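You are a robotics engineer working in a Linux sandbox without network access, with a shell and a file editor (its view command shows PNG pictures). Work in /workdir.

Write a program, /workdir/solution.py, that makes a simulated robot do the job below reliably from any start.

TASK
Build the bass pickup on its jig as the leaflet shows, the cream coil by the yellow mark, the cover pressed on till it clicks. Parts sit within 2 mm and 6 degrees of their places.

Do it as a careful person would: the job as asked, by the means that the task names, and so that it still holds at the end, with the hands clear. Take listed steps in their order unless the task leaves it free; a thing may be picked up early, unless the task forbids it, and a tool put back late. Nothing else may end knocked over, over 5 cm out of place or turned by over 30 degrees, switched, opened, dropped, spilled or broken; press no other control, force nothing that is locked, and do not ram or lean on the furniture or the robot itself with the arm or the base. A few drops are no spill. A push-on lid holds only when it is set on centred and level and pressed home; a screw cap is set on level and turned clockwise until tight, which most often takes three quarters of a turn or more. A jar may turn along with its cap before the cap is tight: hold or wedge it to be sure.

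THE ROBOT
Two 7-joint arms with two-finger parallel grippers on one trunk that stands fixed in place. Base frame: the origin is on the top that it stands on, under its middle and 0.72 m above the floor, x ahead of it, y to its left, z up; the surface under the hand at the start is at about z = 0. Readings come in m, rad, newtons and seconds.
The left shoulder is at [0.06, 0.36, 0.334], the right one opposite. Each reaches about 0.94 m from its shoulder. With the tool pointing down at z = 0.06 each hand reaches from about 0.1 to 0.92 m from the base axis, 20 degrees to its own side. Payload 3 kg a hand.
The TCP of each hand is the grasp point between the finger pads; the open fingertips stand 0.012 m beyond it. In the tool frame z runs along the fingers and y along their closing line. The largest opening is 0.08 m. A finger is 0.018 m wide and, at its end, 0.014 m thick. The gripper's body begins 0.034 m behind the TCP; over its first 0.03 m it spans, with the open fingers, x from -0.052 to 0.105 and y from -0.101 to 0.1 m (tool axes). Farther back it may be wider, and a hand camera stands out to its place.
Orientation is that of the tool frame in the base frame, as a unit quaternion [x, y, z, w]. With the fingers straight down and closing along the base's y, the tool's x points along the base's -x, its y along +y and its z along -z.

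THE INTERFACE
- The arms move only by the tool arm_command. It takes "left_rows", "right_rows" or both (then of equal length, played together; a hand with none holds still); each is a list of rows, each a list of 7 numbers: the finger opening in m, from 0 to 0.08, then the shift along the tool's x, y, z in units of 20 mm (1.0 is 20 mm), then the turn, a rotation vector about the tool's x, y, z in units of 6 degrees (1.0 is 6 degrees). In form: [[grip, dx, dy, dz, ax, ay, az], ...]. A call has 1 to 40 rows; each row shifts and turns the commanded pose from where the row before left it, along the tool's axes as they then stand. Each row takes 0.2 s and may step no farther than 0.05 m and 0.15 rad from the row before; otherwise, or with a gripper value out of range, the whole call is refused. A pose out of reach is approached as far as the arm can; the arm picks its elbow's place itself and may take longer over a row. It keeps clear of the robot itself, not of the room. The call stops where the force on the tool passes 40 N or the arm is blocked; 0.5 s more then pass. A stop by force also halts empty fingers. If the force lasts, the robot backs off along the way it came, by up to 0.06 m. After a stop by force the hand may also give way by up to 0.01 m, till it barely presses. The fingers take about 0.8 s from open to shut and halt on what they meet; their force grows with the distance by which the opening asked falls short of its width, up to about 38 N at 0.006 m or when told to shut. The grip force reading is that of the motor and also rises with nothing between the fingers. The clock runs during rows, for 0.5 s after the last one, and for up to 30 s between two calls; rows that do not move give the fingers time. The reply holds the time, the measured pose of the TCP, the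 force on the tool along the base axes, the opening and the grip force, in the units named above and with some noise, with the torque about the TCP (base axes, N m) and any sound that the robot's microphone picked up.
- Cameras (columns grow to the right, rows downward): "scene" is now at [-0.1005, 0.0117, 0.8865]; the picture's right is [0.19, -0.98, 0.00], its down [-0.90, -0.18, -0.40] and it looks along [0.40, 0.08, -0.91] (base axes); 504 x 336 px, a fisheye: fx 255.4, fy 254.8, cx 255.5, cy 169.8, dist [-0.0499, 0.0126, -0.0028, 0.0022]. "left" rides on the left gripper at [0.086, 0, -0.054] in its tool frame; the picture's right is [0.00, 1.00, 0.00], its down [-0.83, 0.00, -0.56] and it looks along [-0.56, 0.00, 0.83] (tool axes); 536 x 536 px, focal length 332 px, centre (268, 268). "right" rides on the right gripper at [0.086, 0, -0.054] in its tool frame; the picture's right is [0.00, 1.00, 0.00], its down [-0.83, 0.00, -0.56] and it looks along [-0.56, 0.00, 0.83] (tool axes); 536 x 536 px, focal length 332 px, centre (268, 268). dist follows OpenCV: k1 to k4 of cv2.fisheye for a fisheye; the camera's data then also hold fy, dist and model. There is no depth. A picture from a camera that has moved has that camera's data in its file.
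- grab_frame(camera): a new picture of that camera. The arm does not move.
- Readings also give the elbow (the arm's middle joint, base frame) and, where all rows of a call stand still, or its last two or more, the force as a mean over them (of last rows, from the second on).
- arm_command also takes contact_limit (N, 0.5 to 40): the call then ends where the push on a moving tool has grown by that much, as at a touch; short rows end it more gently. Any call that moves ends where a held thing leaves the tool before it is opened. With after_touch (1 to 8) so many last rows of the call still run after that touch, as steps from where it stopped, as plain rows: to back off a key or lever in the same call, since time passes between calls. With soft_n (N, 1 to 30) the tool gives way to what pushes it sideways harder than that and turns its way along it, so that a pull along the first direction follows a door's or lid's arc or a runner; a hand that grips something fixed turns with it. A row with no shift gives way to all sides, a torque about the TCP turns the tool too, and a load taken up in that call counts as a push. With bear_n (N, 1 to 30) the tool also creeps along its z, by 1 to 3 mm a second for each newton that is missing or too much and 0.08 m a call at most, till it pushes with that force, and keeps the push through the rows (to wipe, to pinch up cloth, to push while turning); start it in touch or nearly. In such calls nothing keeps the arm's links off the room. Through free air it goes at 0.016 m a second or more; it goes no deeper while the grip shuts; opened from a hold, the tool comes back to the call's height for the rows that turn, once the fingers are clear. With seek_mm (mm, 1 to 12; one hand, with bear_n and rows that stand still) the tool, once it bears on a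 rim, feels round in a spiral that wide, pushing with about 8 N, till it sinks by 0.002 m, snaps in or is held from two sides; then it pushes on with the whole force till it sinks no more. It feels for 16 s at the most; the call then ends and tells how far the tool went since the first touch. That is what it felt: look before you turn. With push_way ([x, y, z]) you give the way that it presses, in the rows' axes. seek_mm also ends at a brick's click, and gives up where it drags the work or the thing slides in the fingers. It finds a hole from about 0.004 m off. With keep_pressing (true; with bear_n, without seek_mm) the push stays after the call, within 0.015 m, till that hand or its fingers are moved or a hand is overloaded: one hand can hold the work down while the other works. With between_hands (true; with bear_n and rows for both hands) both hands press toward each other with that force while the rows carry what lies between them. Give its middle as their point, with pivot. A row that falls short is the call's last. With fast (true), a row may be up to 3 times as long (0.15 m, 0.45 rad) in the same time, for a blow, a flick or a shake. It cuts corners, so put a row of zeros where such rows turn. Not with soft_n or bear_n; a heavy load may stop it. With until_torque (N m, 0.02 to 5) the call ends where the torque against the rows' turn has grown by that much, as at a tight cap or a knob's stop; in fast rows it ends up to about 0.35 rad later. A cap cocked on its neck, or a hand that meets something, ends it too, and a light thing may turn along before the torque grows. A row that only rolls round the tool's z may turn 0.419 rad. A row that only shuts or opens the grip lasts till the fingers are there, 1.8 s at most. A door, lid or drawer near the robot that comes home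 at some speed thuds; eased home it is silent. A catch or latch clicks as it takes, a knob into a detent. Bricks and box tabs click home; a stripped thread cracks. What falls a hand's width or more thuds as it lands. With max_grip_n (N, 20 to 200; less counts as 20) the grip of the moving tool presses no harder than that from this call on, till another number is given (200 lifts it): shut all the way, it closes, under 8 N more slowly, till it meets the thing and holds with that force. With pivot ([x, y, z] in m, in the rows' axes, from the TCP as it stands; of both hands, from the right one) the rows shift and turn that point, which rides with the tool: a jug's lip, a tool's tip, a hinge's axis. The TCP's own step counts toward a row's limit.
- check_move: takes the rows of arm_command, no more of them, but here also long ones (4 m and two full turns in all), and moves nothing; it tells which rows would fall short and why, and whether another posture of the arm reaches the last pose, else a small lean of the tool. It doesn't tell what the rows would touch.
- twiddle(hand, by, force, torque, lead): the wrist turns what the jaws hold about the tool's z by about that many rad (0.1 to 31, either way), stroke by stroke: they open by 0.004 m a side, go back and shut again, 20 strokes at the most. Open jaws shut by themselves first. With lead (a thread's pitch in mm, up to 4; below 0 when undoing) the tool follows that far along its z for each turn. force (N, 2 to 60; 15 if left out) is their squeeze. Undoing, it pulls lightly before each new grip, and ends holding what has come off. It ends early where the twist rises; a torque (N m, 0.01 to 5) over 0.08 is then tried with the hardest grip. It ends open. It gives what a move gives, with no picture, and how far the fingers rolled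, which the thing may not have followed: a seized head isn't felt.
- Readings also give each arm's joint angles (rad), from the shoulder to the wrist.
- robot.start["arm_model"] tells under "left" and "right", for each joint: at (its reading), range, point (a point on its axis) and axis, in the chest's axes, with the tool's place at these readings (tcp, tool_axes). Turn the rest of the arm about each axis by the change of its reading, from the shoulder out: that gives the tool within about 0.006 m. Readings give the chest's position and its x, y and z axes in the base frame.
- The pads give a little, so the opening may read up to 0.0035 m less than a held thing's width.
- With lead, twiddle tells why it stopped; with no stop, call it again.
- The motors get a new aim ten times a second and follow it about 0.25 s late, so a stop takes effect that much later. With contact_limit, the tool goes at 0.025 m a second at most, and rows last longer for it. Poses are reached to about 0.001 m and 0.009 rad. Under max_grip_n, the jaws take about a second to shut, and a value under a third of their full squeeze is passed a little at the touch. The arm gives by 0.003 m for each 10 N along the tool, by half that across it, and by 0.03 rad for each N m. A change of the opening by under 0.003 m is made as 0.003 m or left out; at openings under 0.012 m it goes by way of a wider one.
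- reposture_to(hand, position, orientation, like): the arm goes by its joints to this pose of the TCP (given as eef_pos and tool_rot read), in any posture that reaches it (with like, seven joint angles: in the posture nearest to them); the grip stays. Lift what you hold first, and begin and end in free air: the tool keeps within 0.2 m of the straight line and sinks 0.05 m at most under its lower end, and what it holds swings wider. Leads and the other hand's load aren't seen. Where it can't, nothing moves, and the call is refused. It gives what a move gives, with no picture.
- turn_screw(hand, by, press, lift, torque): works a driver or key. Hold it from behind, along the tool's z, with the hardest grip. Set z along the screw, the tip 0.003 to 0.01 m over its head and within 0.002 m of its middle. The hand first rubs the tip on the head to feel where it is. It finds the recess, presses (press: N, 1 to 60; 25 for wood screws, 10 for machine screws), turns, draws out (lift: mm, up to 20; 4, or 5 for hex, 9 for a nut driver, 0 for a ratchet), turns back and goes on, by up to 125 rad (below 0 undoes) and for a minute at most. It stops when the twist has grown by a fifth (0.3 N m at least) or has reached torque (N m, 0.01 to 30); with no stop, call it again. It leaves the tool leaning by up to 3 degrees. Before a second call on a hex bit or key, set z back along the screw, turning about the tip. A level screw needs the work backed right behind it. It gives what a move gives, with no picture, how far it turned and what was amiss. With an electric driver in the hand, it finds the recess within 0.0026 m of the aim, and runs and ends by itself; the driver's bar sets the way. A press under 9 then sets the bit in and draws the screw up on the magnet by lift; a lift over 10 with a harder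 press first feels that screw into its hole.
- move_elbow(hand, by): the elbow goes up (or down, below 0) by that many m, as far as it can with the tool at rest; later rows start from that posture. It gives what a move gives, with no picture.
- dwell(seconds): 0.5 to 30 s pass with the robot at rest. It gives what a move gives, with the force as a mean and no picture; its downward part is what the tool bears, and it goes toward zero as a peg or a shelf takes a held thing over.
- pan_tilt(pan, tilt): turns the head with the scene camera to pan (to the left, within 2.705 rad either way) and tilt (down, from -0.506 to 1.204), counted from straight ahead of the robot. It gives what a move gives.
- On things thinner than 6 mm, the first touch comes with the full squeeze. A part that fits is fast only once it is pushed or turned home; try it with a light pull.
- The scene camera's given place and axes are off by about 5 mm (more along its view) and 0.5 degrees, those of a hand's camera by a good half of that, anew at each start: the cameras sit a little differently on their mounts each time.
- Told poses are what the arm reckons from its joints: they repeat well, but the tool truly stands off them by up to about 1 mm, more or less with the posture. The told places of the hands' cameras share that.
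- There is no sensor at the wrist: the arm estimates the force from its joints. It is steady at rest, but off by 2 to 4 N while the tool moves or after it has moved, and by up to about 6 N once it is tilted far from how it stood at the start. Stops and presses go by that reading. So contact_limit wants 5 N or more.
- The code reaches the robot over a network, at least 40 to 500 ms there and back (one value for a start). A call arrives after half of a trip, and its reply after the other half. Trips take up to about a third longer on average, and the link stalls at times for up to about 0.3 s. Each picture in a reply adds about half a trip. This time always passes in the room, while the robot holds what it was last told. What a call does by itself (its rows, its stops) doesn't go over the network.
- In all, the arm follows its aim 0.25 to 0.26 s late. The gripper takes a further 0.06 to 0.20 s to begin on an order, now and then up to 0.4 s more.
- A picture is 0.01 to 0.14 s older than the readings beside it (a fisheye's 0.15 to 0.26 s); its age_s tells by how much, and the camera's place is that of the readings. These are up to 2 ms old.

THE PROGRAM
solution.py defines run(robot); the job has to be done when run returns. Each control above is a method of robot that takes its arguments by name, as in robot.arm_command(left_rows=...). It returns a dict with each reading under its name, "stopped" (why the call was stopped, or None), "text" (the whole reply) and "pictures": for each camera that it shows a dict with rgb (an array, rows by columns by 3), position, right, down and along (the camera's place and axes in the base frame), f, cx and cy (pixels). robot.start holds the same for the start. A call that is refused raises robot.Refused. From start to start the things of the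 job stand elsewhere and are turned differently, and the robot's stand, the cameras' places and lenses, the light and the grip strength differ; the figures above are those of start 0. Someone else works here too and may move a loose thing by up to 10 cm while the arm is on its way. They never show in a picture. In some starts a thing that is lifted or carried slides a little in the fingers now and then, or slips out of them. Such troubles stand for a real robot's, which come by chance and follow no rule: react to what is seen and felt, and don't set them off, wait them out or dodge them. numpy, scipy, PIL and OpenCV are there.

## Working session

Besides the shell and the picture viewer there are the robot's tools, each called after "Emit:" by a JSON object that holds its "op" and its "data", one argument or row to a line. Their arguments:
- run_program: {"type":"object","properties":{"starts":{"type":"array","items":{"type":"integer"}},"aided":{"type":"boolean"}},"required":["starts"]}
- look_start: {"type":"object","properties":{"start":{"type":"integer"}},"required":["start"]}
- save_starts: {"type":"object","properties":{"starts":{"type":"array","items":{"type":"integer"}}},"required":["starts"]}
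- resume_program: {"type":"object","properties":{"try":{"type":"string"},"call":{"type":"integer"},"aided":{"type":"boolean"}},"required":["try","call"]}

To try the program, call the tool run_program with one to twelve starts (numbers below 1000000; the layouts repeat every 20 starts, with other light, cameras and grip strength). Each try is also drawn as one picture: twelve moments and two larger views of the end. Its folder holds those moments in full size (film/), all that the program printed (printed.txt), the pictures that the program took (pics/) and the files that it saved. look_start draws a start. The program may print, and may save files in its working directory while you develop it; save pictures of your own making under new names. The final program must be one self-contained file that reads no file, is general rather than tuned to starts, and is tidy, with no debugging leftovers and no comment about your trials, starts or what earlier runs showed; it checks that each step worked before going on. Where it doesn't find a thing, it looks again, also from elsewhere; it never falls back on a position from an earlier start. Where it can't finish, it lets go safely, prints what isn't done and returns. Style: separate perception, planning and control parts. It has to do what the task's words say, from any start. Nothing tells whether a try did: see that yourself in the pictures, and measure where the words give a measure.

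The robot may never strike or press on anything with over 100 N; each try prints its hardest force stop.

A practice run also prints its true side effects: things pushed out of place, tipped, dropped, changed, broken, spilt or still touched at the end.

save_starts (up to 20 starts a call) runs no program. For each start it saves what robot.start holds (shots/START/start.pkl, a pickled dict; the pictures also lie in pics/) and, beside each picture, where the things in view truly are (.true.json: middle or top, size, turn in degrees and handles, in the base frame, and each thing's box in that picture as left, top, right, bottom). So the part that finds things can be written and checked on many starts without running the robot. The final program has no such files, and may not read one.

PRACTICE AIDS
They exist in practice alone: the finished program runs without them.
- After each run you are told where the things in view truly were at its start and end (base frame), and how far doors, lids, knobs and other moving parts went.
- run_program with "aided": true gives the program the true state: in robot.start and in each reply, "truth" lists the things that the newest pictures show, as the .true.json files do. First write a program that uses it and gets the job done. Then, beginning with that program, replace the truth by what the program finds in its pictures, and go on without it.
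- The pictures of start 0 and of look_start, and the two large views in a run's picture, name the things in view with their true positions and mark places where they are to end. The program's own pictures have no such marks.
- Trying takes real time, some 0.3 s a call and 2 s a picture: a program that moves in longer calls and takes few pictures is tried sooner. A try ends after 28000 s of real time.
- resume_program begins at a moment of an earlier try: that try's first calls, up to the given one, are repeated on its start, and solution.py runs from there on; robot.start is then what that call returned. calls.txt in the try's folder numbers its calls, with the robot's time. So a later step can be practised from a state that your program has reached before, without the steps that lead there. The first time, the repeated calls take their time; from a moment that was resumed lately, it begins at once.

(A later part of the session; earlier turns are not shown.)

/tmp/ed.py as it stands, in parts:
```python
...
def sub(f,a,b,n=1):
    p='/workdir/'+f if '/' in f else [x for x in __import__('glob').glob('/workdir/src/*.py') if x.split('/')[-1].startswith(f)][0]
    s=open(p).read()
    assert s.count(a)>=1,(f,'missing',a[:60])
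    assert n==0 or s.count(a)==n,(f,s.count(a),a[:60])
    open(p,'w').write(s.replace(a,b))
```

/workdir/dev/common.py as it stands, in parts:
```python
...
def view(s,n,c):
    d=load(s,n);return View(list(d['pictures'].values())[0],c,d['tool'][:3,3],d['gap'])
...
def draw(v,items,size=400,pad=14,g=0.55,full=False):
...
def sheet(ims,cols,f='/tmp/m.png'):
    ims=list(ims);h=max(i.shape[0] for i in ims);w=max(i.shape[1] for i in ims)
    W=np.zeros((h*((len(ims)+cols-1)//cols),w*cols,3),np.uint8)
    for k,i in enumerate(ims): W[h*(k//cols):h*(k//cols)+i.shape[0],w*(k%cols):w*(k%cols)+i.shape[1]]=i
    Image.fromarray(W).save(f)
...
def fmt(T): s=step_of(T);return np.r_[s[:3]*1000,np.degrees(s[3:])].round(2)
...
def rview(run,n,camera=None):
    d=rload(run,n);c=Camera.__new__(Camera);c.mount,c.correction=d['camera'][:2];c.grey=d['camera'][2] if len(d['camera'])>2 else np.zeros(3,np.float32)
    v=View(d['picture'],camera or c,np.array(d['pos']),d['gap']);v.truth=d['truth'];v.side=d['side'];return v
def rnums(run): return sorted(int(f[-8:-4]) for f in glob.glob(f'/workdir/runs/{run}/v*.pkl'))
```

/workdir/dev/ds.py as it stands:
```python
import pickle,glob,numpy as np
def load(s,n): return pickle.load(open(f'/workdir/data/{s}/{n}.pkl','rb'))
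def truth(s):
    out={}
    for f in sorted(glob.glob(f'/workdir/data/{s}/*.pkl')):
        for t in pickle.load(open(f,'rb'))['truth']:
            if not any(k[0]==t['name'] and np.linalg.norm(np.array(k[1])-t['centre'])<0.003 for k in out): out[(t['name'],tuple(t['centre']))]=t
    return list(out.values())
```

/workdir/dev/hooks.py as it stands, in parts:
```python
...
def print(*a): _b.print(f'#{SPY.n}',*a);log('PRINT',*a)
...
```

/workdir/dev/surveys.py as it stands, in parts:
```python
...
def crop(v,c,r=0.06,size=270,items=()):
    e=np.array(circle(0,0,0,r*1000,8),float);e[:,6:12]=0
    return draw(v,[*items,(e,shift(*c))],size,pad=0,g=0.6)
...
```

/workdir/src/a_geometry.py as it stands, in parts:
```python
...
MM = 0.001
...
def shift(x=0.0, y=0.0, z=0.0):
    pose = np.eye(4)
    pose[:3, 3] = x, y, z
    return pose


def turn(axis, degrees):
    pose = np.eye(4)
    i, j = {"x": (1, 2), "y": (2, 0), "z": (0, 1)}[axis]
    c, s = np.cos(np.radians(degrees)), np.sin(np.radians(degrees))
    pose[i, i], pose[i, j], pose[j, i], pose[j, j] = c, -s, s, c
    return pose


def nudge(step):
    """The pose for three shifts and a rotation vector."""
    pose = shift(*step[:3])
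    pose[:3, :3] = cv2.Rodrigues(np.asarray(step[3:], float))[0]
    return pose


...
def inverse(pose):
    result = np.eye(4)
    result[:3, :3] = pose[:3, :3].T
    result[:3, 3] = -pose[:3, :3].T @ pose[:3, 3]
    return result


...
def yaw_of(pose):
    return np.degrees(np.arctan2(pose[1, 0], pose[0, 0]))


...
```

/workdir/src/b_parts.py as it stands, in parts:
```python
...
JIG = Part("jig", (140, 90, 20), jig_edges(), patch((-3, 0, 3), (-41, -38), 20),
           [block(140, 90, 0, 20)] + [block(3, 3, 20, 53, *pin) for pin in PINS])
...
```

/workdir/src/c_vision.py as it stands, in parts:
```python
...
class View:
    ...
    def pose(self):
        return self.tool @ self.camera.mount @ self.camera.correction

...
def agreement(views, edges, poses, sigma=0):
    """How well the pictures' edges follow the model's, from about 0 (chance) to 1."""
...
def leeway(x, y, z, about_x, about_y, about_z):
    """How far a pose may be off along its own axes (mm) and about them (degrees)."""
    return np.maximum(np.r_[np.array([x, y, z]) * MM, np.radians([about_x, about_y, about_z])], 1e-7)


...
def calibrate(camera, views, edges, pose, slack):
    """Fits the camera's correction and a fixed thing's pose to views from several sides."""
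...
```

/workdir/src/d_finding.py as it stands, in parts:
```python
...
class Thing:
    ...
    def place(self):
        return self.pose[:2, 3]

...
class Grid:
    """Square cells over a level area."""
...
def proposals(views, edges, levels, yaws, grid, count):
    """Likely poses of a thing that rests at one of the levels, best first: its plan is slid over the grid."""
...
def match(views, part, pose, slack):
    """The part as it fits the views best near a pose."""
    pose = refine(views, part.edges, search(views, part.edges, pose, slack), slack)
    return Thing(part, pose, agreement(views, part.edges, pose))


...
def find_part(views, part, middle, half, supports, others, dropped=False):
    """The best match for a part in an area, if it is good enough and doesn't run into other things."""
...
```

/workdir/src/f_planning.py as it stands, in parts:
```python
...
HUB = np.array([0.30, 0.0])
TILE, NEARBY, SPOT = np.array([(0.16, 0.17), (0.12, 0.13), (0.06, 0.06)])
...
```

View /tmp/m.png

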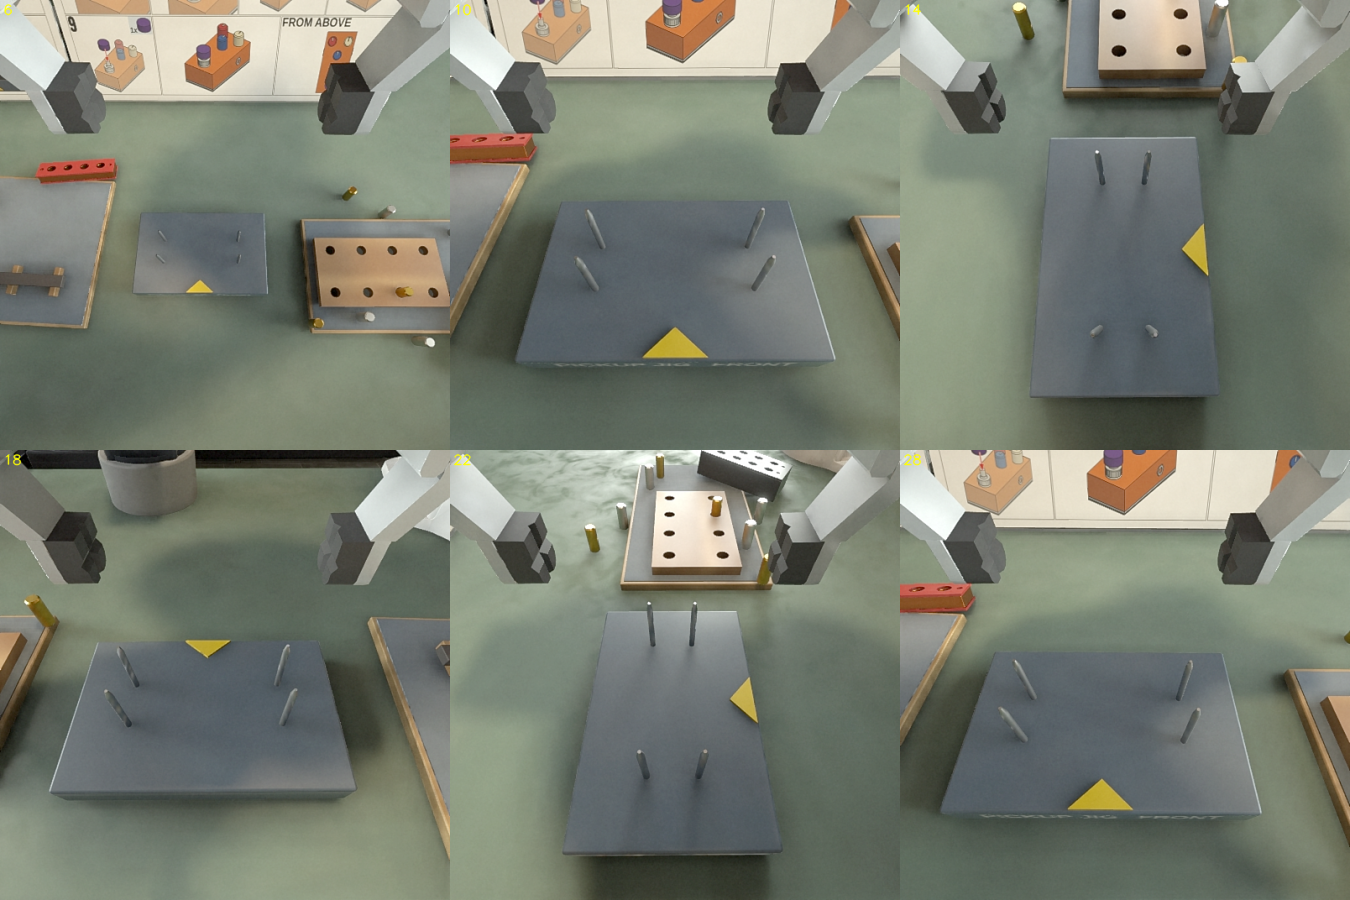

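```bash
cd /workdir && ls runs/030_start39 runs/030_start39/pics | head -70; ls shots | head -50; cat > dev/t40.py <<'E'
from common import *
run='030_start39'
for ns in ([10,14,18,22],[28,32,36,40],[46,50,54,58]):
    v0=rview(run,ns[0]);c=v0.camera;c.correction=np.eye(4)
    vs=[rview(run,n,c) for n in ns]
    f=rview(run,ns[0]-4,c)
    j=find_part([f],JIG,HUB,TILE,[],[])
    print('found',fmt(j.pose),j.score)
    p=calibrate(c,vs,JIG.edges,j.pose,leeway(5,5,.3,0,0,3))
    print(fmt(p),fmt(c.correction),[round(float(agreement([v],JIG.edges,p)),2) for v in vs])
    if ns[0]==28: sheet([draw(v,[(JIG.edges,p)],600) for v in vs],2)
E
cd dev && python t40.py
```

```text
runs/030_start39:
calls.txt
film
film.png
log.txt
pics
printed.txt
solution.py
v0006.pkl
v0010.pkl
v0014.pkl
v0018.pkl
v0022.pkl
v0024.pkl
v0028.pkl
v0032.pkl
v0036.pkl
v0040.pkl
v0042.pkl
v0046.pkl
v0050.pkl
v0054.pkl
v0058.pkl
v0060.pkl
v0064.pkl
v0068.pkl
v0072.pkl
v0076.pkl
v0078.pkl

runs/030_start39/pics:
000_left.json
000_left.png
000_right.json
000_right.png
000_scene.json
000_scene.png
007_left.json
007_left.png
012_left.json
012_left.png
017_left.json
017_left.png
022_left.json
022_left.png
027_left.json
027_left.png
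029_left.json
029_left.png
034_left.json
034_left.png
039_left.json
039_left.png
044_left.json
044_left.png
049_left.json
049_left.png
051_left.json
051_left.png
056_left.json
056_left.png
061_left.json
061_left.png
066_left.json
066_left.png
071_left.json
071_left.png
073_left.json
073_left.png
078_left.json
0
1
10
11
12
13
14
15
16
17
18
19
2
3
4
5
6
7
8
9
found [293.94  75.12   0.    -0.    -0.   -90.47] 0.6532059997981623
[292.77  72.84   0.    -0.    -0.   -90.08] [-3.69 -1.49  1.27 -0.09  0.21 -0.  ] [0.72, 0.36, 0.1, 0.3]
found [295.62  66.1    0.    -0.    -0.   -90.05] 0.5825139745626634
[292.2   68.26   0.06  -0.    -0.   -90.35] [-2.81 -2.06  1.18 -0.13 -0.33  0.04] [0.33, 0.72, 0.28, 0.64]
found [295.57  66.57  -0.     0.    -0.   -90.07] 0.5910925947368342
[292.44  68.06   0.06   0.    -0.   -90.07] [-2.79 -2.19  1.25 -0.19 -0.24 -0.18] [0.3, 0.75, 0.27, 0.65]
```

View /tmp/m.png

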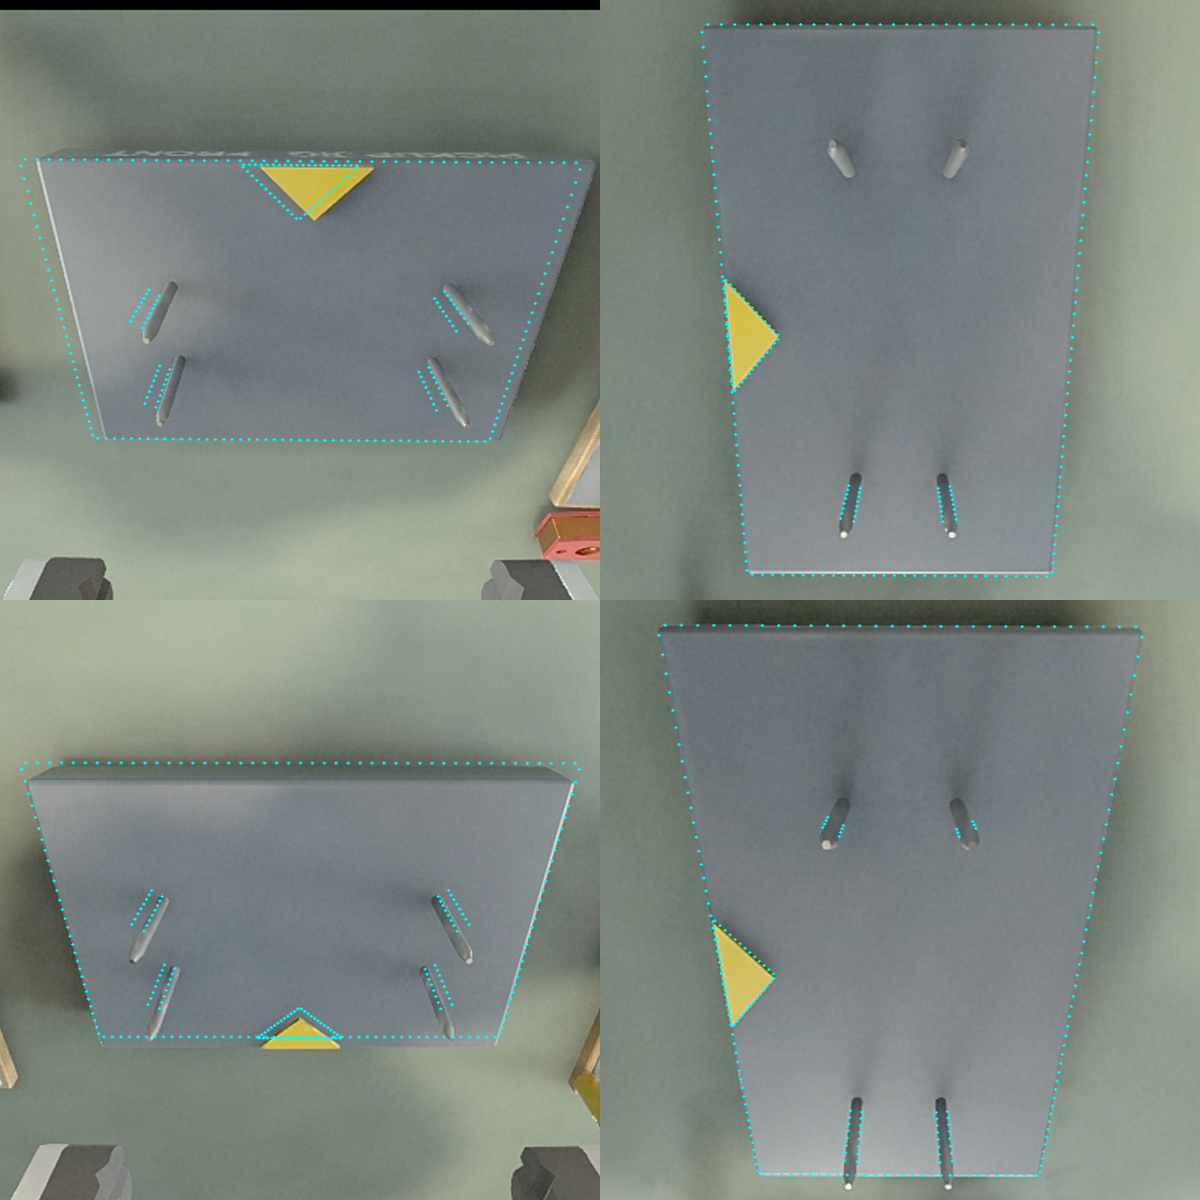

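Emit:
{"op": "look_start", "data": {
  "start": 39
}}

```text
time_s: 0.0
left_eef_pos: [0.47, 0.1207, 0.254]
left_tool_rot: [0.0, 1.0, 0.0, 0.0]
left_contact_force: [0.0, 0.0, 0.0]
left_wrist_torque: [0.0, 0.0, 0.0]
left_finger_gap: 0.0799
left_finger_force: 0.2
left_joint angles: [0.41, -0.113, 0.117, 2.419, 0.017, 0.836, 0.515]
left_elbow: [0.0979, 0.3328, 0.6571]
right_eef_pos: [0.4906, -0.2767, 0.2819]
right_tool_rot: [0.0, 1.0, -0.001, -0.001]
right_contact_force: [0.0, 0.0, 0.0]
right_wrist_torque: [0.0, 0.0, 0.0]
right_finger_gap: 0.0799
right_finger_force: 0.1
right_joint angles: [0.106, -0.264, 0.084, 2.496, 0.026, 0.909, 0.171]
right_elbow: [0.0561, -0.3529, 0.6611]
chest position: [0.0001, 0.0002, 0.3338]
chest axes: [[1.0, 0.0, 0.0], [0.0, 1.0, 0.0], [0.0, 0.0, 1.0]]
head pan, tilt: [-0.091, 1.201]
pictures: runs/031_start39/pics/000_scene.png, runs/031_start39/pics/000_right.png, runs/031_start39/pics/000_left.png
```

View /workdir/runs/031_start39/pics/000_scene.png

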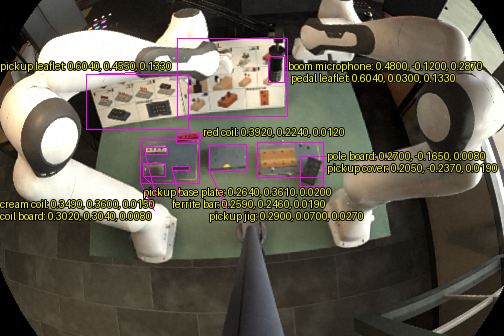

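```bash
cd /workdir && python - <<'E'
from PIL import Image
import glob
ims=[]
for s in (20,21,22,25,26,27,29,34,36,37,38,39):
    f=sorted(glob.glob(f'runs/030_start{s}/pics/*_left.png'))[1]
    im=Image.open(f).rotate(180).crop((0,0,536,200));ims.append(im)
W=Image.new('RGB',(536*3,200*4))
for k,i in enumerate(ims): W.paste(i,(536*(k%3),200*(k//3)))
W.save('/tmp/m.png')
E
```

```text
(no output)
```

View /tmp/m.png

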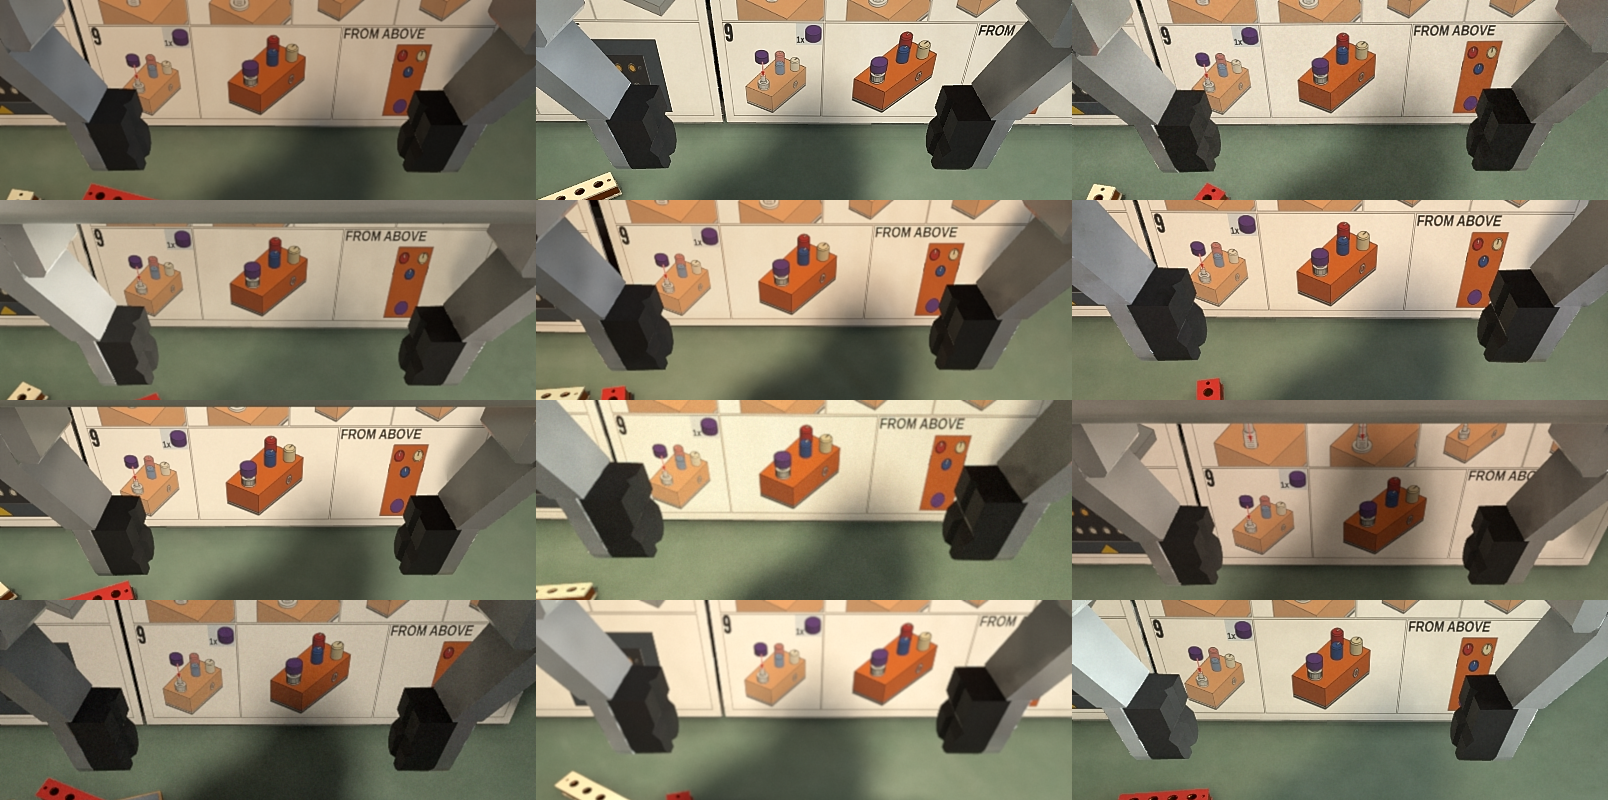

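```bash
cd /workdir/dev && cat ed.py; python - <<'E'
from ed import sub
sub('c','''def calibrate(camera, views, edges, pose, slack):
    """Fits the camera's correction and a fixed thing's pose to views from several sides."""
    prior, slack = pose, np.r_[slack, leeway(4, 4, 4, 0.5, 0.5, 0.5)]
    for reach in (16, 12, 9, 6, 4, 3, 2, 1.5, 1.5, 1.5):''','''def refine_with_camera(camera, views, edges, pose, slack):
    """Like refine, but the camera's correction is fitted along with the pose."""
    prior, slack = pose, np.r_[slack, leeway(4, 4, 4, 0.5, 0.5, 0.5)]
    for reach in (8, 6, 4, 3, 2, 1.5, 1.5, 1.5):''')
sub('d','''def metal_map(view):''','''def sighting(view, pose):
    """Where the jig seems to stand, near a rough pose, to a camera that may sit well off its told place."""
    yaws, levels = yaw_of(pose) + np.arange(-2, 2.1), np.arange(-15, 16, 3) * MM
    poses = proposals([view], JIG.plan, levels, yaws, Grid(pose[:2, 3], JIG.length, 1.5 * MM), 3)
    return max((match([view], JIG, rough, leeway(1, 1, 2, 0.4, 0.4, 0.6)) for rough in poses or [pose]), key=lambda seen: seen.score)


def calibrate(camera, views, pose):
    """Finds the camera's correction from views of the jig from several sides, and gives the jig's pose."""
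    camera.correction = np.eye(4)
    seen = [sighting(view, pose).pose for view in views]
    rows = np.concatenate([np.c_[np.eye(3, 2), -view.pose[:3, :3]] for view in views])
    x, y, *offset = np.linalg.lstsq(rows, np.concatenate([one[:3, 3] for one in seen]), rcond=0.05)[0]
    camera.correction = shift(*offset)
    return refine_with_camera(camera, views, JIG.edges, shift(x, y) @ turn("z", yaw_of(seen[-1])), leeway(5, 5, 0.3, 0, 0, 3))


def metal_map(view):''')
sub('d','''    top = part.edges[(part.edges[:, 12] == 0) & (part.edges[:, 8] > 0.5)]
''','')
sub('d','proposals(views, top, [0.0]','proposals(views, part.plan, [0.0]')
sub('d','proposals(views, top, levels_of','proposals(views, part.plan, levels_of')
sub('b','''        self.boxes = np.array(boxes or''','''        self.plan = self.edges[(self.edges[:, 12] == 0) & (self.edges[:, 8] > 0.5)]
        self.boxes = np.array(boxes or''')
sub('h','''calibrate(camera, views, JIG.edges, shift(z=-bench.jig.pose[2, 3]) @ bench.jig.pose, leeway(5, 5, 0.3, 0, 0, 3))''','calibrate(camera, views, bench.jig.pose)')
E
cat > t41.py <<'E'
from common import *
rng=np.random.default_rng(1)
runs=sorted(glob.glob('/workdir/runs/030_*'))+sorted(glob.glob('/workdir/runs/024_*'))
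for run in runs:
    run=run.split('/')[-1];ns=rnums(run)[:5]
    res=[]
    for k in range(4):
        d=np.zeros(6) if k==0 else np.r_[rng.normal(0,5*MM,3),np.radians(rng.normal(0,.3,3))]
        c=rview(run,ns[0]).camera;c.correction=np.eye(4)
        vs=[rview(run,n,c) for n in ns]
        c.mount=c.mount@nudge(d)
        t=time.time()
        j=find_part(vs[:1],JIG,HUB,TILE,[],[])
        if j is None: print(run,k,'NOT FOUND',d);continue
        t=time.time()
        p=calibrate(c,vs[1:],j.pose)
        tot=nudge(d)@c.correction
        if k==0: p0,t0=p,tot
        print(run,k,'found %.2f'%j.score,'corr',fmt(c.correction),'min %.2f'%min(agreement([v],JIG.edges,p) for v in vs[1:]),'dj',fmt(inverse(p0)@p)[[0,1,2,5]],'%.1fs'%(time.time()-t))
E
python t41.py
```

```text
import sys
def sub(f,a,b,n=1):
    p='/workdir/'+f if '/' in f else [x for x in __import__('glob').glob('/workdir/src/*.py') if x.split('/')[-1].startswith(f)][0]
    s=open(p).read()
    assert s.count(a)>=1,(f,'missing',a[:60])
    assert n==0 or s.count(a)==n,(f,s.count(a),a[:60])
    open(p,'w').write(s.replace(a,b))
030_start20 0 found 0.59 corr [ 2.27 -1.06 -1.8  -0.57 -0.14 -0.18] min 0.62 dj [0. 0. 0. 0.] 1.0s
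030_start20 1 found 0.61 corr [ 0.52 -5.18 -3.48 -0.18 -0.4  -0.3 ] min 0.62 dj [ 0.    0.   -0.   -0.01] 0.9s
030_start20 2 found 0.57 corr [ 4.99 -3.96 -3.59 -0.64 -0.17 -0.28] min 0.62 dj [-0.    0.01 -0.01 -0.06] 1.0s
030_start20 3 found 0.63 corr [ 5.83 -0.21  0.61 -0.74 -0.1  -0.17] min 0.62 dj [ 0.   -0.    0.01  0.1 ] 1.0s
030_start21 0 found 0.68 corr [-1.76 -1.75 -1.08 -0.2  -0.1   0.06] min 0.62 dj [0. 0. 0. 0.] 0.9s
030_start21 1 found 0.66 corr [ 2.08 -0.5  -1.15 -0.13 -0.47 -0.21] min 0.62 dj [ 0.01 -0.01  0.03 -0.02] 0.7s
030_start21 2 found 0.63 corr [11.61  7.59 -0.19 -0.1  -0.08 -0.09] min 0.62 dj [ 0.01 -0.01 -0.    0.1 ] 0.8s
030_start21 3 found 0.64 corr [-12.14   3.9    0.76  -0.79  -0.38  -0.  ] min 0.61 dj [-0.01  0.   -0.02 -0.15] 0.8s
030_start22 0 found 0.49 corr [ 1.2  -1.29 -3.13  0.    0.29  0.34] min 0.55 dj [0. 0. 0. 0.] 0.8s
030_start22 1 found 0.38 corr [ 3.77  6.88 -3.97 -0.06  0.64  0.54] min 0.55 dj [ 0.    0.   -0.03  0.  ] 1.0s
030_start22 2 found 0.45 corr [ 1.45  3.41 -2.64 -0.04  0.33  0.41] min 0.55 dj [ 0.   -0.   -0.01  0.1 ] 1.0s
030_start22 3 found 0.51 corr [-1.91 -5.71 -4.78  0.25  0.15  0.36] min 0.55 dj [ 0.01 -0.01  0.01  0.16] 0.9s
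030_start25 0 found 0.47 corr [ 2.95  1.98 -5.43  0.05  0.2  -0.02] min 0.66 dj [0. 0. 0. 0.] 0.9s
030_start25 1 found 0.38 corr [-1.25  7.29 -9.93  0.05  0.46  0.18] min 0.65 dj [-0.    0.02 -0.03 -0.12] 0.9s
030_start25 2 found 0.62 corr [ 2.49  0.54 -0.57  0.36  0.23  0.03] min 0.65 dj [ 0.   -0.03  0.02  0.1 ] 0.9s
030_start25 3 found 0.67 corr [ 1.51 -1.75  2.77 -0.01 -0.05 -0.08] min 0.65 dj [ 0.   -0.02  0.04  0.18] 0.9s
030_start26 0 found 0.65 corr [ 0.66 -0.69  2.35 -0.6  -0.29  0.04] min 0.61 dj [0. 0. 0. 0.] 0.9s
030_start26 1 found 0.64 corr [ 4.51 -4.34  1.09 -0.85 -0.06  0.27] min 0.61 dj [-0.01  0.01  0.02  0.25] 0.9s
030_start26 2 found 0.55 corr [ 1.2   1.53 -1.52 -0.66  0.2   0.36] min 0.61 dj [-0.    0.   -0.02  0.04] 0.9s
030_start26 3 found 0.59 corr [-3.7  -4.04  5.52 -0.59 -0.46 -0.03] min 0.61 dj [ 0.   -0.    0.02 -0.08] 0.7s
030_start27 0 found 0.54 corr [ 0.5  -0.16  7.79  0.19 -0.16 -0.04] min 0.61 dj [0. 0. 0. 0.] 0.7s
030_start27 1 found 0.51 corr [-4.28 -1.5   8.24  0.27 -0.27  0.27] min 0.61 dj [ 0.    0.01 -0.    0.41] 0.8s
030_start27 2 found 0.41 corr [ 1.42 -0.28 14.9   0.09 -0.06 -0.14] min 0.61 dj [-0.   -0.01  0.02 -0.19] 0.8s
030_start27 3 found 0.60 corr [ 1.05 -3.47  1.71  0.08  0.18  0.26] min 0.61 dj [ 0.    0.01 -0.    0.17] 0.8s
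030_start29 0 found 0.48 corr [ 2.75 -1.91 -5.5  -0.31 -0.15  0.02] min 0.57 dj [0. 0. 0. 0.] 0.7s
030_start29 1 found 0.62 corr [-5.61 -1.28 -2.06 -0.34 -0.28  0.03] min 0.58 dj [-0.01  0.01 -0.   -0.31] 0.6s
030_start29 2 found 0.62 corr [ 2.9  -1.92 -1.95 -0.44  0.01  0.04] min 0.58 dj [-0.01  0.01  0.02 -0.26] 0.7s
030_start29 3 found 0.60 corr [-5.53  5.64  6.71 -0.53 -0.67 -0.05] min 0.57 dj [ 0.01 -0.01  0.04  0.45] 0.8s
030_start34 0 found 0.45 corr [-1.09 -0.89 10.45 -0.28 -0.28 -0.2 ] min 0.56 dj [0. 0. 0. 0.] 0.7s
030_start34 1 found 0.37 corr [ 5.22 -3.87 14.62 -0.13 -0.21 -0.29] min 0.56 dj [ 0.   -0.    0.02 -0.07] 0.7s
030_start34 2 found 0.41 corr [ 0.83 -2.35 11.34 -0.04 -0.11 -0.06] min 0.56 dj [-0.01  0.01 -0.    0.16] 0.8s
030_start34 3 found 0.38 corr [-1.12  4.9  15.87 -0.71 -0.27 -0.19] min 0.56 dj [0.   0.   0.02 0.  ] 0.8s
030_start36 0 found 0.40 corr [ 1.    2.57 -5.31 -0.21 -0.04  0.12] min 0.59 dj [0. 0. 0. 0.] 0.7s
030_start36 1 found 0.41 corr [-1.77  4.66 -4.18 -0.33 -0.02  0.26] min 0.59 dj [-0.01  0.   -0.    0.23] 0.7s
030_start36 2 found 0.54 corr [-2.72  5.47 -0.    0.03 -0.12 -0.01] min 0.59 dj [ 0.01 -0.   -0.01 -0.41] 0.7s
030_start36 3 found 0.68 corr [ 6.56  1.82  5.35 -0.2  -0.18  0.02] min 0.59 dj [ 0.   -0.01  0.05  0.21] 0.8s
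030_start37 0 found 0.46 corr [-1.62 -1.32  0.12 -0.56 -0.06 -0.08] min 0.41 dj [0. 0. 0. 0.] 0.8s
030_start37 1 found 0.34 corr [ 1.13 -2.38 -3.36 -0.72 -0.47 -0.33] min 0.42 dj [0.   0.01 0.   0.24] 0.7s
030_start37 2 found 0.46 corr [ 1.31 -0.69  0.49 -0.59 -0.04 -0.12] min 0.41 dj [ 0.   -0.    0.   -0.01] 0.7s
030_start37 3 found 0.43 corr [ 6.56 -5.61  2.92 -0.24 -0.23 -0.35] min 0.42 dj [ 0.02 -0.02  0.04 -0.13] 0.7s
030_start38 0 found 0.65 corr [ 1.15 -4.41  2.43 -0.11 -0.12  0.03] min 0.64 dj [0. 0. 0. 0.] 0.8s
030_start38 1 found 0.60 corr [-1.58 -4.91  7.13 -0.91 -0.25  0.13] min 0.64 dj [0.02 0.   0.05 0.28] 0.7s
030_start38 2 found 0.49 corr [ 5.26 -4.82 10.17 -0.15 -0.09 -0.14] min 0.64 dj [-0.02  0.    0.03 -0.22] 0.8s
030_start38 3 found 0.69 corr [-3.74  8.88  2.33  0.3  -0.42 -0.06] min 0.64 dj [ 0.   -0.01 -0.08  0.04] 0.6s
030_start39 0 found 0.65 corr [-5.57 -3.31 -0.12  0.11 -0.12  0.14] min 0.67 dj [0. 0. 0. 0.] 0.8s
030_start39 1 found 0.40 corr [-8.08  1.95 -9.22 -0.48  0.08  0.21] min 0.67 dj [-0.02 -0.01 -0.03 -0.22] 0.7s
030_start39 2 found 0.67 corr [-2.12 -3.02  6.21 -0.42  0.16  0.25] min 0.67 dj [ 0.    0.    0.04 -0.02] 0.7s
030_start39 3 found 0.65 corr [-8.24 -0.18  1.1   0.26  0.01  0.34] min 0.67 dj [ 0.01  0.01 -0.02  0.17] 0.7s
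024_start11 0 found 0.62 corr [-3.36 -2.68  0.78 -0.14  0.24  0.14] min 0.52 dj [0. 0. 0. 0.] 0.7s
024_start11 1 found 0.62 corr [-0.99 -1.7   2.45 -0.17  0.24  0.07] min 0.52 dj [-0.   -0.01  0.   -0.18] 0.8s
024_start11 2 found 0.62 corr [-1.39 -2.12  4.1  -0.01  0.46  0.22] min 0.52 dj [-0.01 -0.01 -0.   -0.28] 0.6s
024_start11 3 found 0.53 corr [ 1.87  1.17 -0.99 -0.23  0.59  0.33] min 0.52 dj [ 0.01  0.02 -0.01  0.47] 0.6s
024_start13 0 found 0.62 corr [ 2.94 -3.19  2.28 -0.21  0.07  0.05] min 0.60 dj [0. 0. 0. 0.] 0.6s
024_start13 1 found 0.50 corr [ 0.83 -4.38  9.34 -0.42  0.32  0.28] min 0.60 dj [ 0.   -0.01  0.02  0.12] 0.7s
024_start13 2 found 0.68 corr [ 2.07 -2.36  1.26  0.25 -0.29 -0.01] min 0.60 dj [ 0.01 -0.02 -0.01  0.29] 0.7s
024_start13 3 found 0.65 corr [10.54 -6.22  4.02 -0.3   0.22  0.03] min 0.60 dj [ 0.   -0.01  0.02  0.06] 0.7s
024_start15 0 found 0.57 corr [ 0.5  -2.55 -4.84 -0.36  0.    0.13] min 0.61 dj [0. 0. 0. 0.] 0.7s
024_start15 1 found 0.36 corr [-0.58  1.13 -8.19 -0.23  0.18  0.22] min 0.61 dj [-0.   -0.   -0.03 -0.13] 0.7s
024_start15 2 found 0.66 corr [-1.58 -1.39 -0.51 -0.53  0.48  0.45] min 0.61 dj [-0.    0.    0.01 -0.02] 0.7s
024_start15 3 found 0.47 corr [-0.02  4.19 -4.97 -0.36 -0.11  0.17] min 0.61 dj [ 0.01  0.   -0.01  0.27] 0.8s
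024_start16 0 found 0.39 corr [ 0.17  2.6  -5.92 -0.21 -0.11 -0.03] min 0.60 dj [0. 0. 0. 0.] 0.8s
024_start16 1 found 0.69 corr [ 3.25  1.34  6.27 -1.05  0.15  0.09] min 0.60 dj [-0.01  0.01  0.07  0.12] 0.7s
024_start16 2 found 0.63 corr [-4.28  2.87  2.92 -0.37 -0.3  -0.01] min 0.60 dj [-0.01  0.    0.03  0.14] 0.7s
024_start16 3 found 0.54 corr [ 1.41  0.26 -1.39 -0.31 -0.08  0.03] min 0.60 dj [-0.01  0.    0.02  0.17] 0.8s
024_start17 0 found 0.63 corr [ 2.2   1.61  0.64 -0.11 -0.11  0.01] min 0.64 dj [0. 0. 0. 0.] 0.7s
024_start17 1 found 0.62 corr [ 9.18  2.78  4.99 -0.4  -0.17 -0.17] min 0.64 dj [ 0.01 -0.    0.02 -0.06] 0.7s
024_start17 2 found 0.62 corr [ 1.23  0.36  4.53 -0.3  -0.52 -0.09] min 0.64 dj [-0.   -0.01  0.03  0.22] 0.7s
024_start17 3 found 0.63 corr [ 5.05  2.35  3.06  0.09 -0.1   0.01] min 0.64 dj [-0.   -0.   -0.01  0.09] 0.8s
024_start18 0 found 0.54 corr [ 1.37 -1.02 -1.11 -0.07 -0.09  0.13] min 0.52 dj [0. 0. 0. 0.] 0.7s
024_start18 1 found 0.50 corr [-5.37 -0.96 -2.7  -0.35 -0.23  0.06] min 0.52 dj [-0.   -0.    0.   -0.42] 0.7s
024_start18 2 found 0.56 corr [ 4.71  2.95  0.7  -0.06  0.25  0.25] min 0.52 dj [-0.   -0.   -0.01 -0.13] 0.8s
024_start18 3 found 0.56 corr [ 9.63 -7.91 -0.8   0.13  0.22  0.18] min 0.52 dj [0.   0.   0.02 0.07] 0.7s
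024_start7 0 found 0.59 corr [ 1.01 -2.34 -3.21 -0.2  -0.05 -0.01] min 0.60 dj [0. 0. 0. 0.] 0.6s
024_start7 1 found 0.60 corr [ 2.43  2.81  1.4  -0.17 -0.03 -0.08] min 0.60 dj [-0.01  0.   -0.01 -0.25] 0.6s
024_start7 2 found 0.52 corr [-4.66 -2.44 -5.59  0.18 -0.24 -0.01] min 0.61 dj [ 0.   -0.   -0.04 -0.  ] 0.7s
024_start7 3 found 0.45 corr [ -1.03 -10.23   8.17  -0.26   0.11   0.05] min 0.60 dj [-0.01  0.    0.07 -0.29] 0.7s
```

```bash
cd /workdir && grep -n -i "40 N\|force on\|passed" runs/030_start34/log.txt | cut -c1-300 | head; cat dev/li.sh; sh dev/li.sh 030_start34 | head -70
```

```text
100:  #112 arm_c r t=202.9 [289.7  78.9  33.9] F [0.5, -3.4, 3.5] gap 47.2 36.3 {'contact_limit': 8.0} q [0.6, 0.51, 0.41, 2.35, -0.55, 0.38, -0.09] stopped in row 22 (right hand): the force on the tool changed by as much as was asked; the  e [0.0, 0.0, 0.0, 0.0, 0.0, 0.0]
147:  #156 arm_c r t=267.8 [290.1  50.1  40.7] F [0.2, -1.3, -1.2] gap 0.0 0.0 {'contact_limit': 8.0} q [0.56, 0.44, 0.41, 2.44, -0.56, 0.34, -0.11] stopped in row 19 (right hand): the force on the tool passed its limit at 40 N (the readin stops so far: 1, the hardest at 40 N e [0.0, 0.0, 0.0, 0.0, 
148:  #157 arm_c r t=269.3 [290.4  50.5  94.8] F [0.1, -2.1, -1.1] gap 0.0 0.1  q [0.44, 0.29, 0.57, 2.48, -0.38, 0.44, -0.24]  stops so far: 1, the hardest at 40 N e [0.3, 0.4, -0.2, 0.0, 0.0, 0.0]
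150:  #159 arm_c r t=271.0 [290.1  90.8 100.9] F [0.41, -2.7, -0.16] gap 79.6 0.0  q [0.5, 0.36, 0.56, 2.36, -0.39, 0.52, -0.2]  stops so far: 1, the hardest at 40 N e [0.0, 0.4, -0.1, -0.0, 0.3, -0.1]
151:  #160 dwell stops so far: 1, the hardest at 40 N e [0.0, 0.3, -0.2, -0.0, 0.2, -0.1]
154:  #163 arm_c r t=275.5 [307.   80.2 100.2] F [-0.34, -2.17, -0.98] gap 79.6 0.1  q [0.65, 0.32, 0.38, 2.38, -0.24, 0.48, 0.7]  stops so far: 1, the hardest at 40 N e [-0.4, -0.3, -0.8, -0.1, 0.1, -0.0]
155:  #164 dwell stops so far: 1, the hardest at 40 N e [-0.3, -0.2, -0.8, -0.1, 0.1, -0.1]
161:  #167 arm_c r t=280.7 [410.5 308.6  95.9] F [-0.09, -2.33, 1.59] gap 37.1 0.0  q [0.73, 1.08, 0.54, 1.1, -0.37, 1.13, -0.46]  stops so far: 1, the hardest at 40 N e [1.7, -0.6, 0.9, 0.2, 0.0, 0.1]
162:  #168 dwell stops so far: 1, the hardest at 40 N e [1.6, -0.6, 1.3, 0.2, 0.0, 0.2]
167:  #171 arm_c r t=284.4 [409.6 309.3  94.9] F [0.21, -1.69, 1.97] gap 33.1 0.0  q [0.73, 1.11, 0.56, 1.05, -0.34, 1.18, -0.48]  stops so far: 1, the hardest at 40 N e [-0.9, 0.2, -0.1, -0.0, -0.1, 0.1]
#!/bin/sh
# short story of a run
grep -E "^(=====|INJECT|PRINT|GRASP|HANDOVER|LAYDOWN|TRUE|Traceback)" /workdir/runs/$1/log.txt | sed 's/  */ /g; s/\[ /[/g; s/ pole piece//g; s/\.0,/,/g; s/\.0\]/]/g; s/ hold .*//; s/ yaw [-0-9.]*//' | uniq | cut -c1-${2:-170}
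===== base plate [0. 0. 20.]
GRASP right base plate [264.9 374.8 16.1] s0.52 to the jig cost 3.1 open 62.0 pitch 0
===== ferrite bar [0. 0. 22.]
GRASP right ferrite bar [265.1 260.3 16.1] s0.55 to the jig cost 0.0 open 26.0 pitch 0
===== cream coil [0. -12. 28.]
PRINT Setback: the cream coil needs another grasp.
GRASP right cream coil [399.4 309.1 4.7] s0.53 to the table cost 7.1 open 32.7 pitch 0
LAYDOWN
GRASP right cream coil [4.192e+02 -1.000e-01 -0.000e+00] s0.77 to the jig cost 0.0 open 37.5 pitch 0
===== red coil [0. 12. 28.]
PRINT Setback: the red coil is not where it was.
GRASP right red coil [3.597e+02 1.668e+02 -1.000e-01] s0.77 to the jig cost 2.2 open 32.7 pitch 0
===== silver [-28.5 -12. 33. ]
GRASP right silver [361.9 -171. 11. ] s0.93 to the jig cost 2.0 open 23.5 pitch 0
===== silver [-9.5 -12. 33. ]
GRASP left silver [312.7 -155. 19.2] s1.04 to the jig cost 0.0 open 23.5 pitch 0
===== silver [9.5 -12. 33. ]
GRASP left silver [223.7 -205.9 18.8] s0.78 to the jig cost 0.0 open 23.5 pitch 0
===== silver [28.5 -12. 33. ]
GRASP left silver [349.2 -112.4 4.8] s1.10 to the other hand cost 4.0 open 23.5 pitch 0
HANDOVER
===== gold [-28.5 12. 33. ]
GRASP right gold [231.2 -38.9 10.7] s0.90 to the jig cost 1.4 open 23.5 pitch 0
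===== gold [-9.5 12. 33. ]
GRASP left gold [211.8 -130.1 18.7] s1.10 to the jig cost 0.0 open 23.5 pitch 0
===== gold [9.5 12. 33. ]
GRASP left gold [279.9 -31.5 4.8] s1.11 to the other hand cost 3.7 open 23.5 pitch 4
HANDOVER
===== gold [28.5 12. 33. ]
GRASP left gold [193.4 -174.4 4.5] s0.91 to the other hand cost 4.0 open 23.5 pitch 0
HANDOVER
===== cover [0. 0. 21.]
GRASP left cover [315.7 -260.9 6.3] s0.63 to the jig cost 0.2 open 68.0 pitch 0
PRINT The pickup is built.
```

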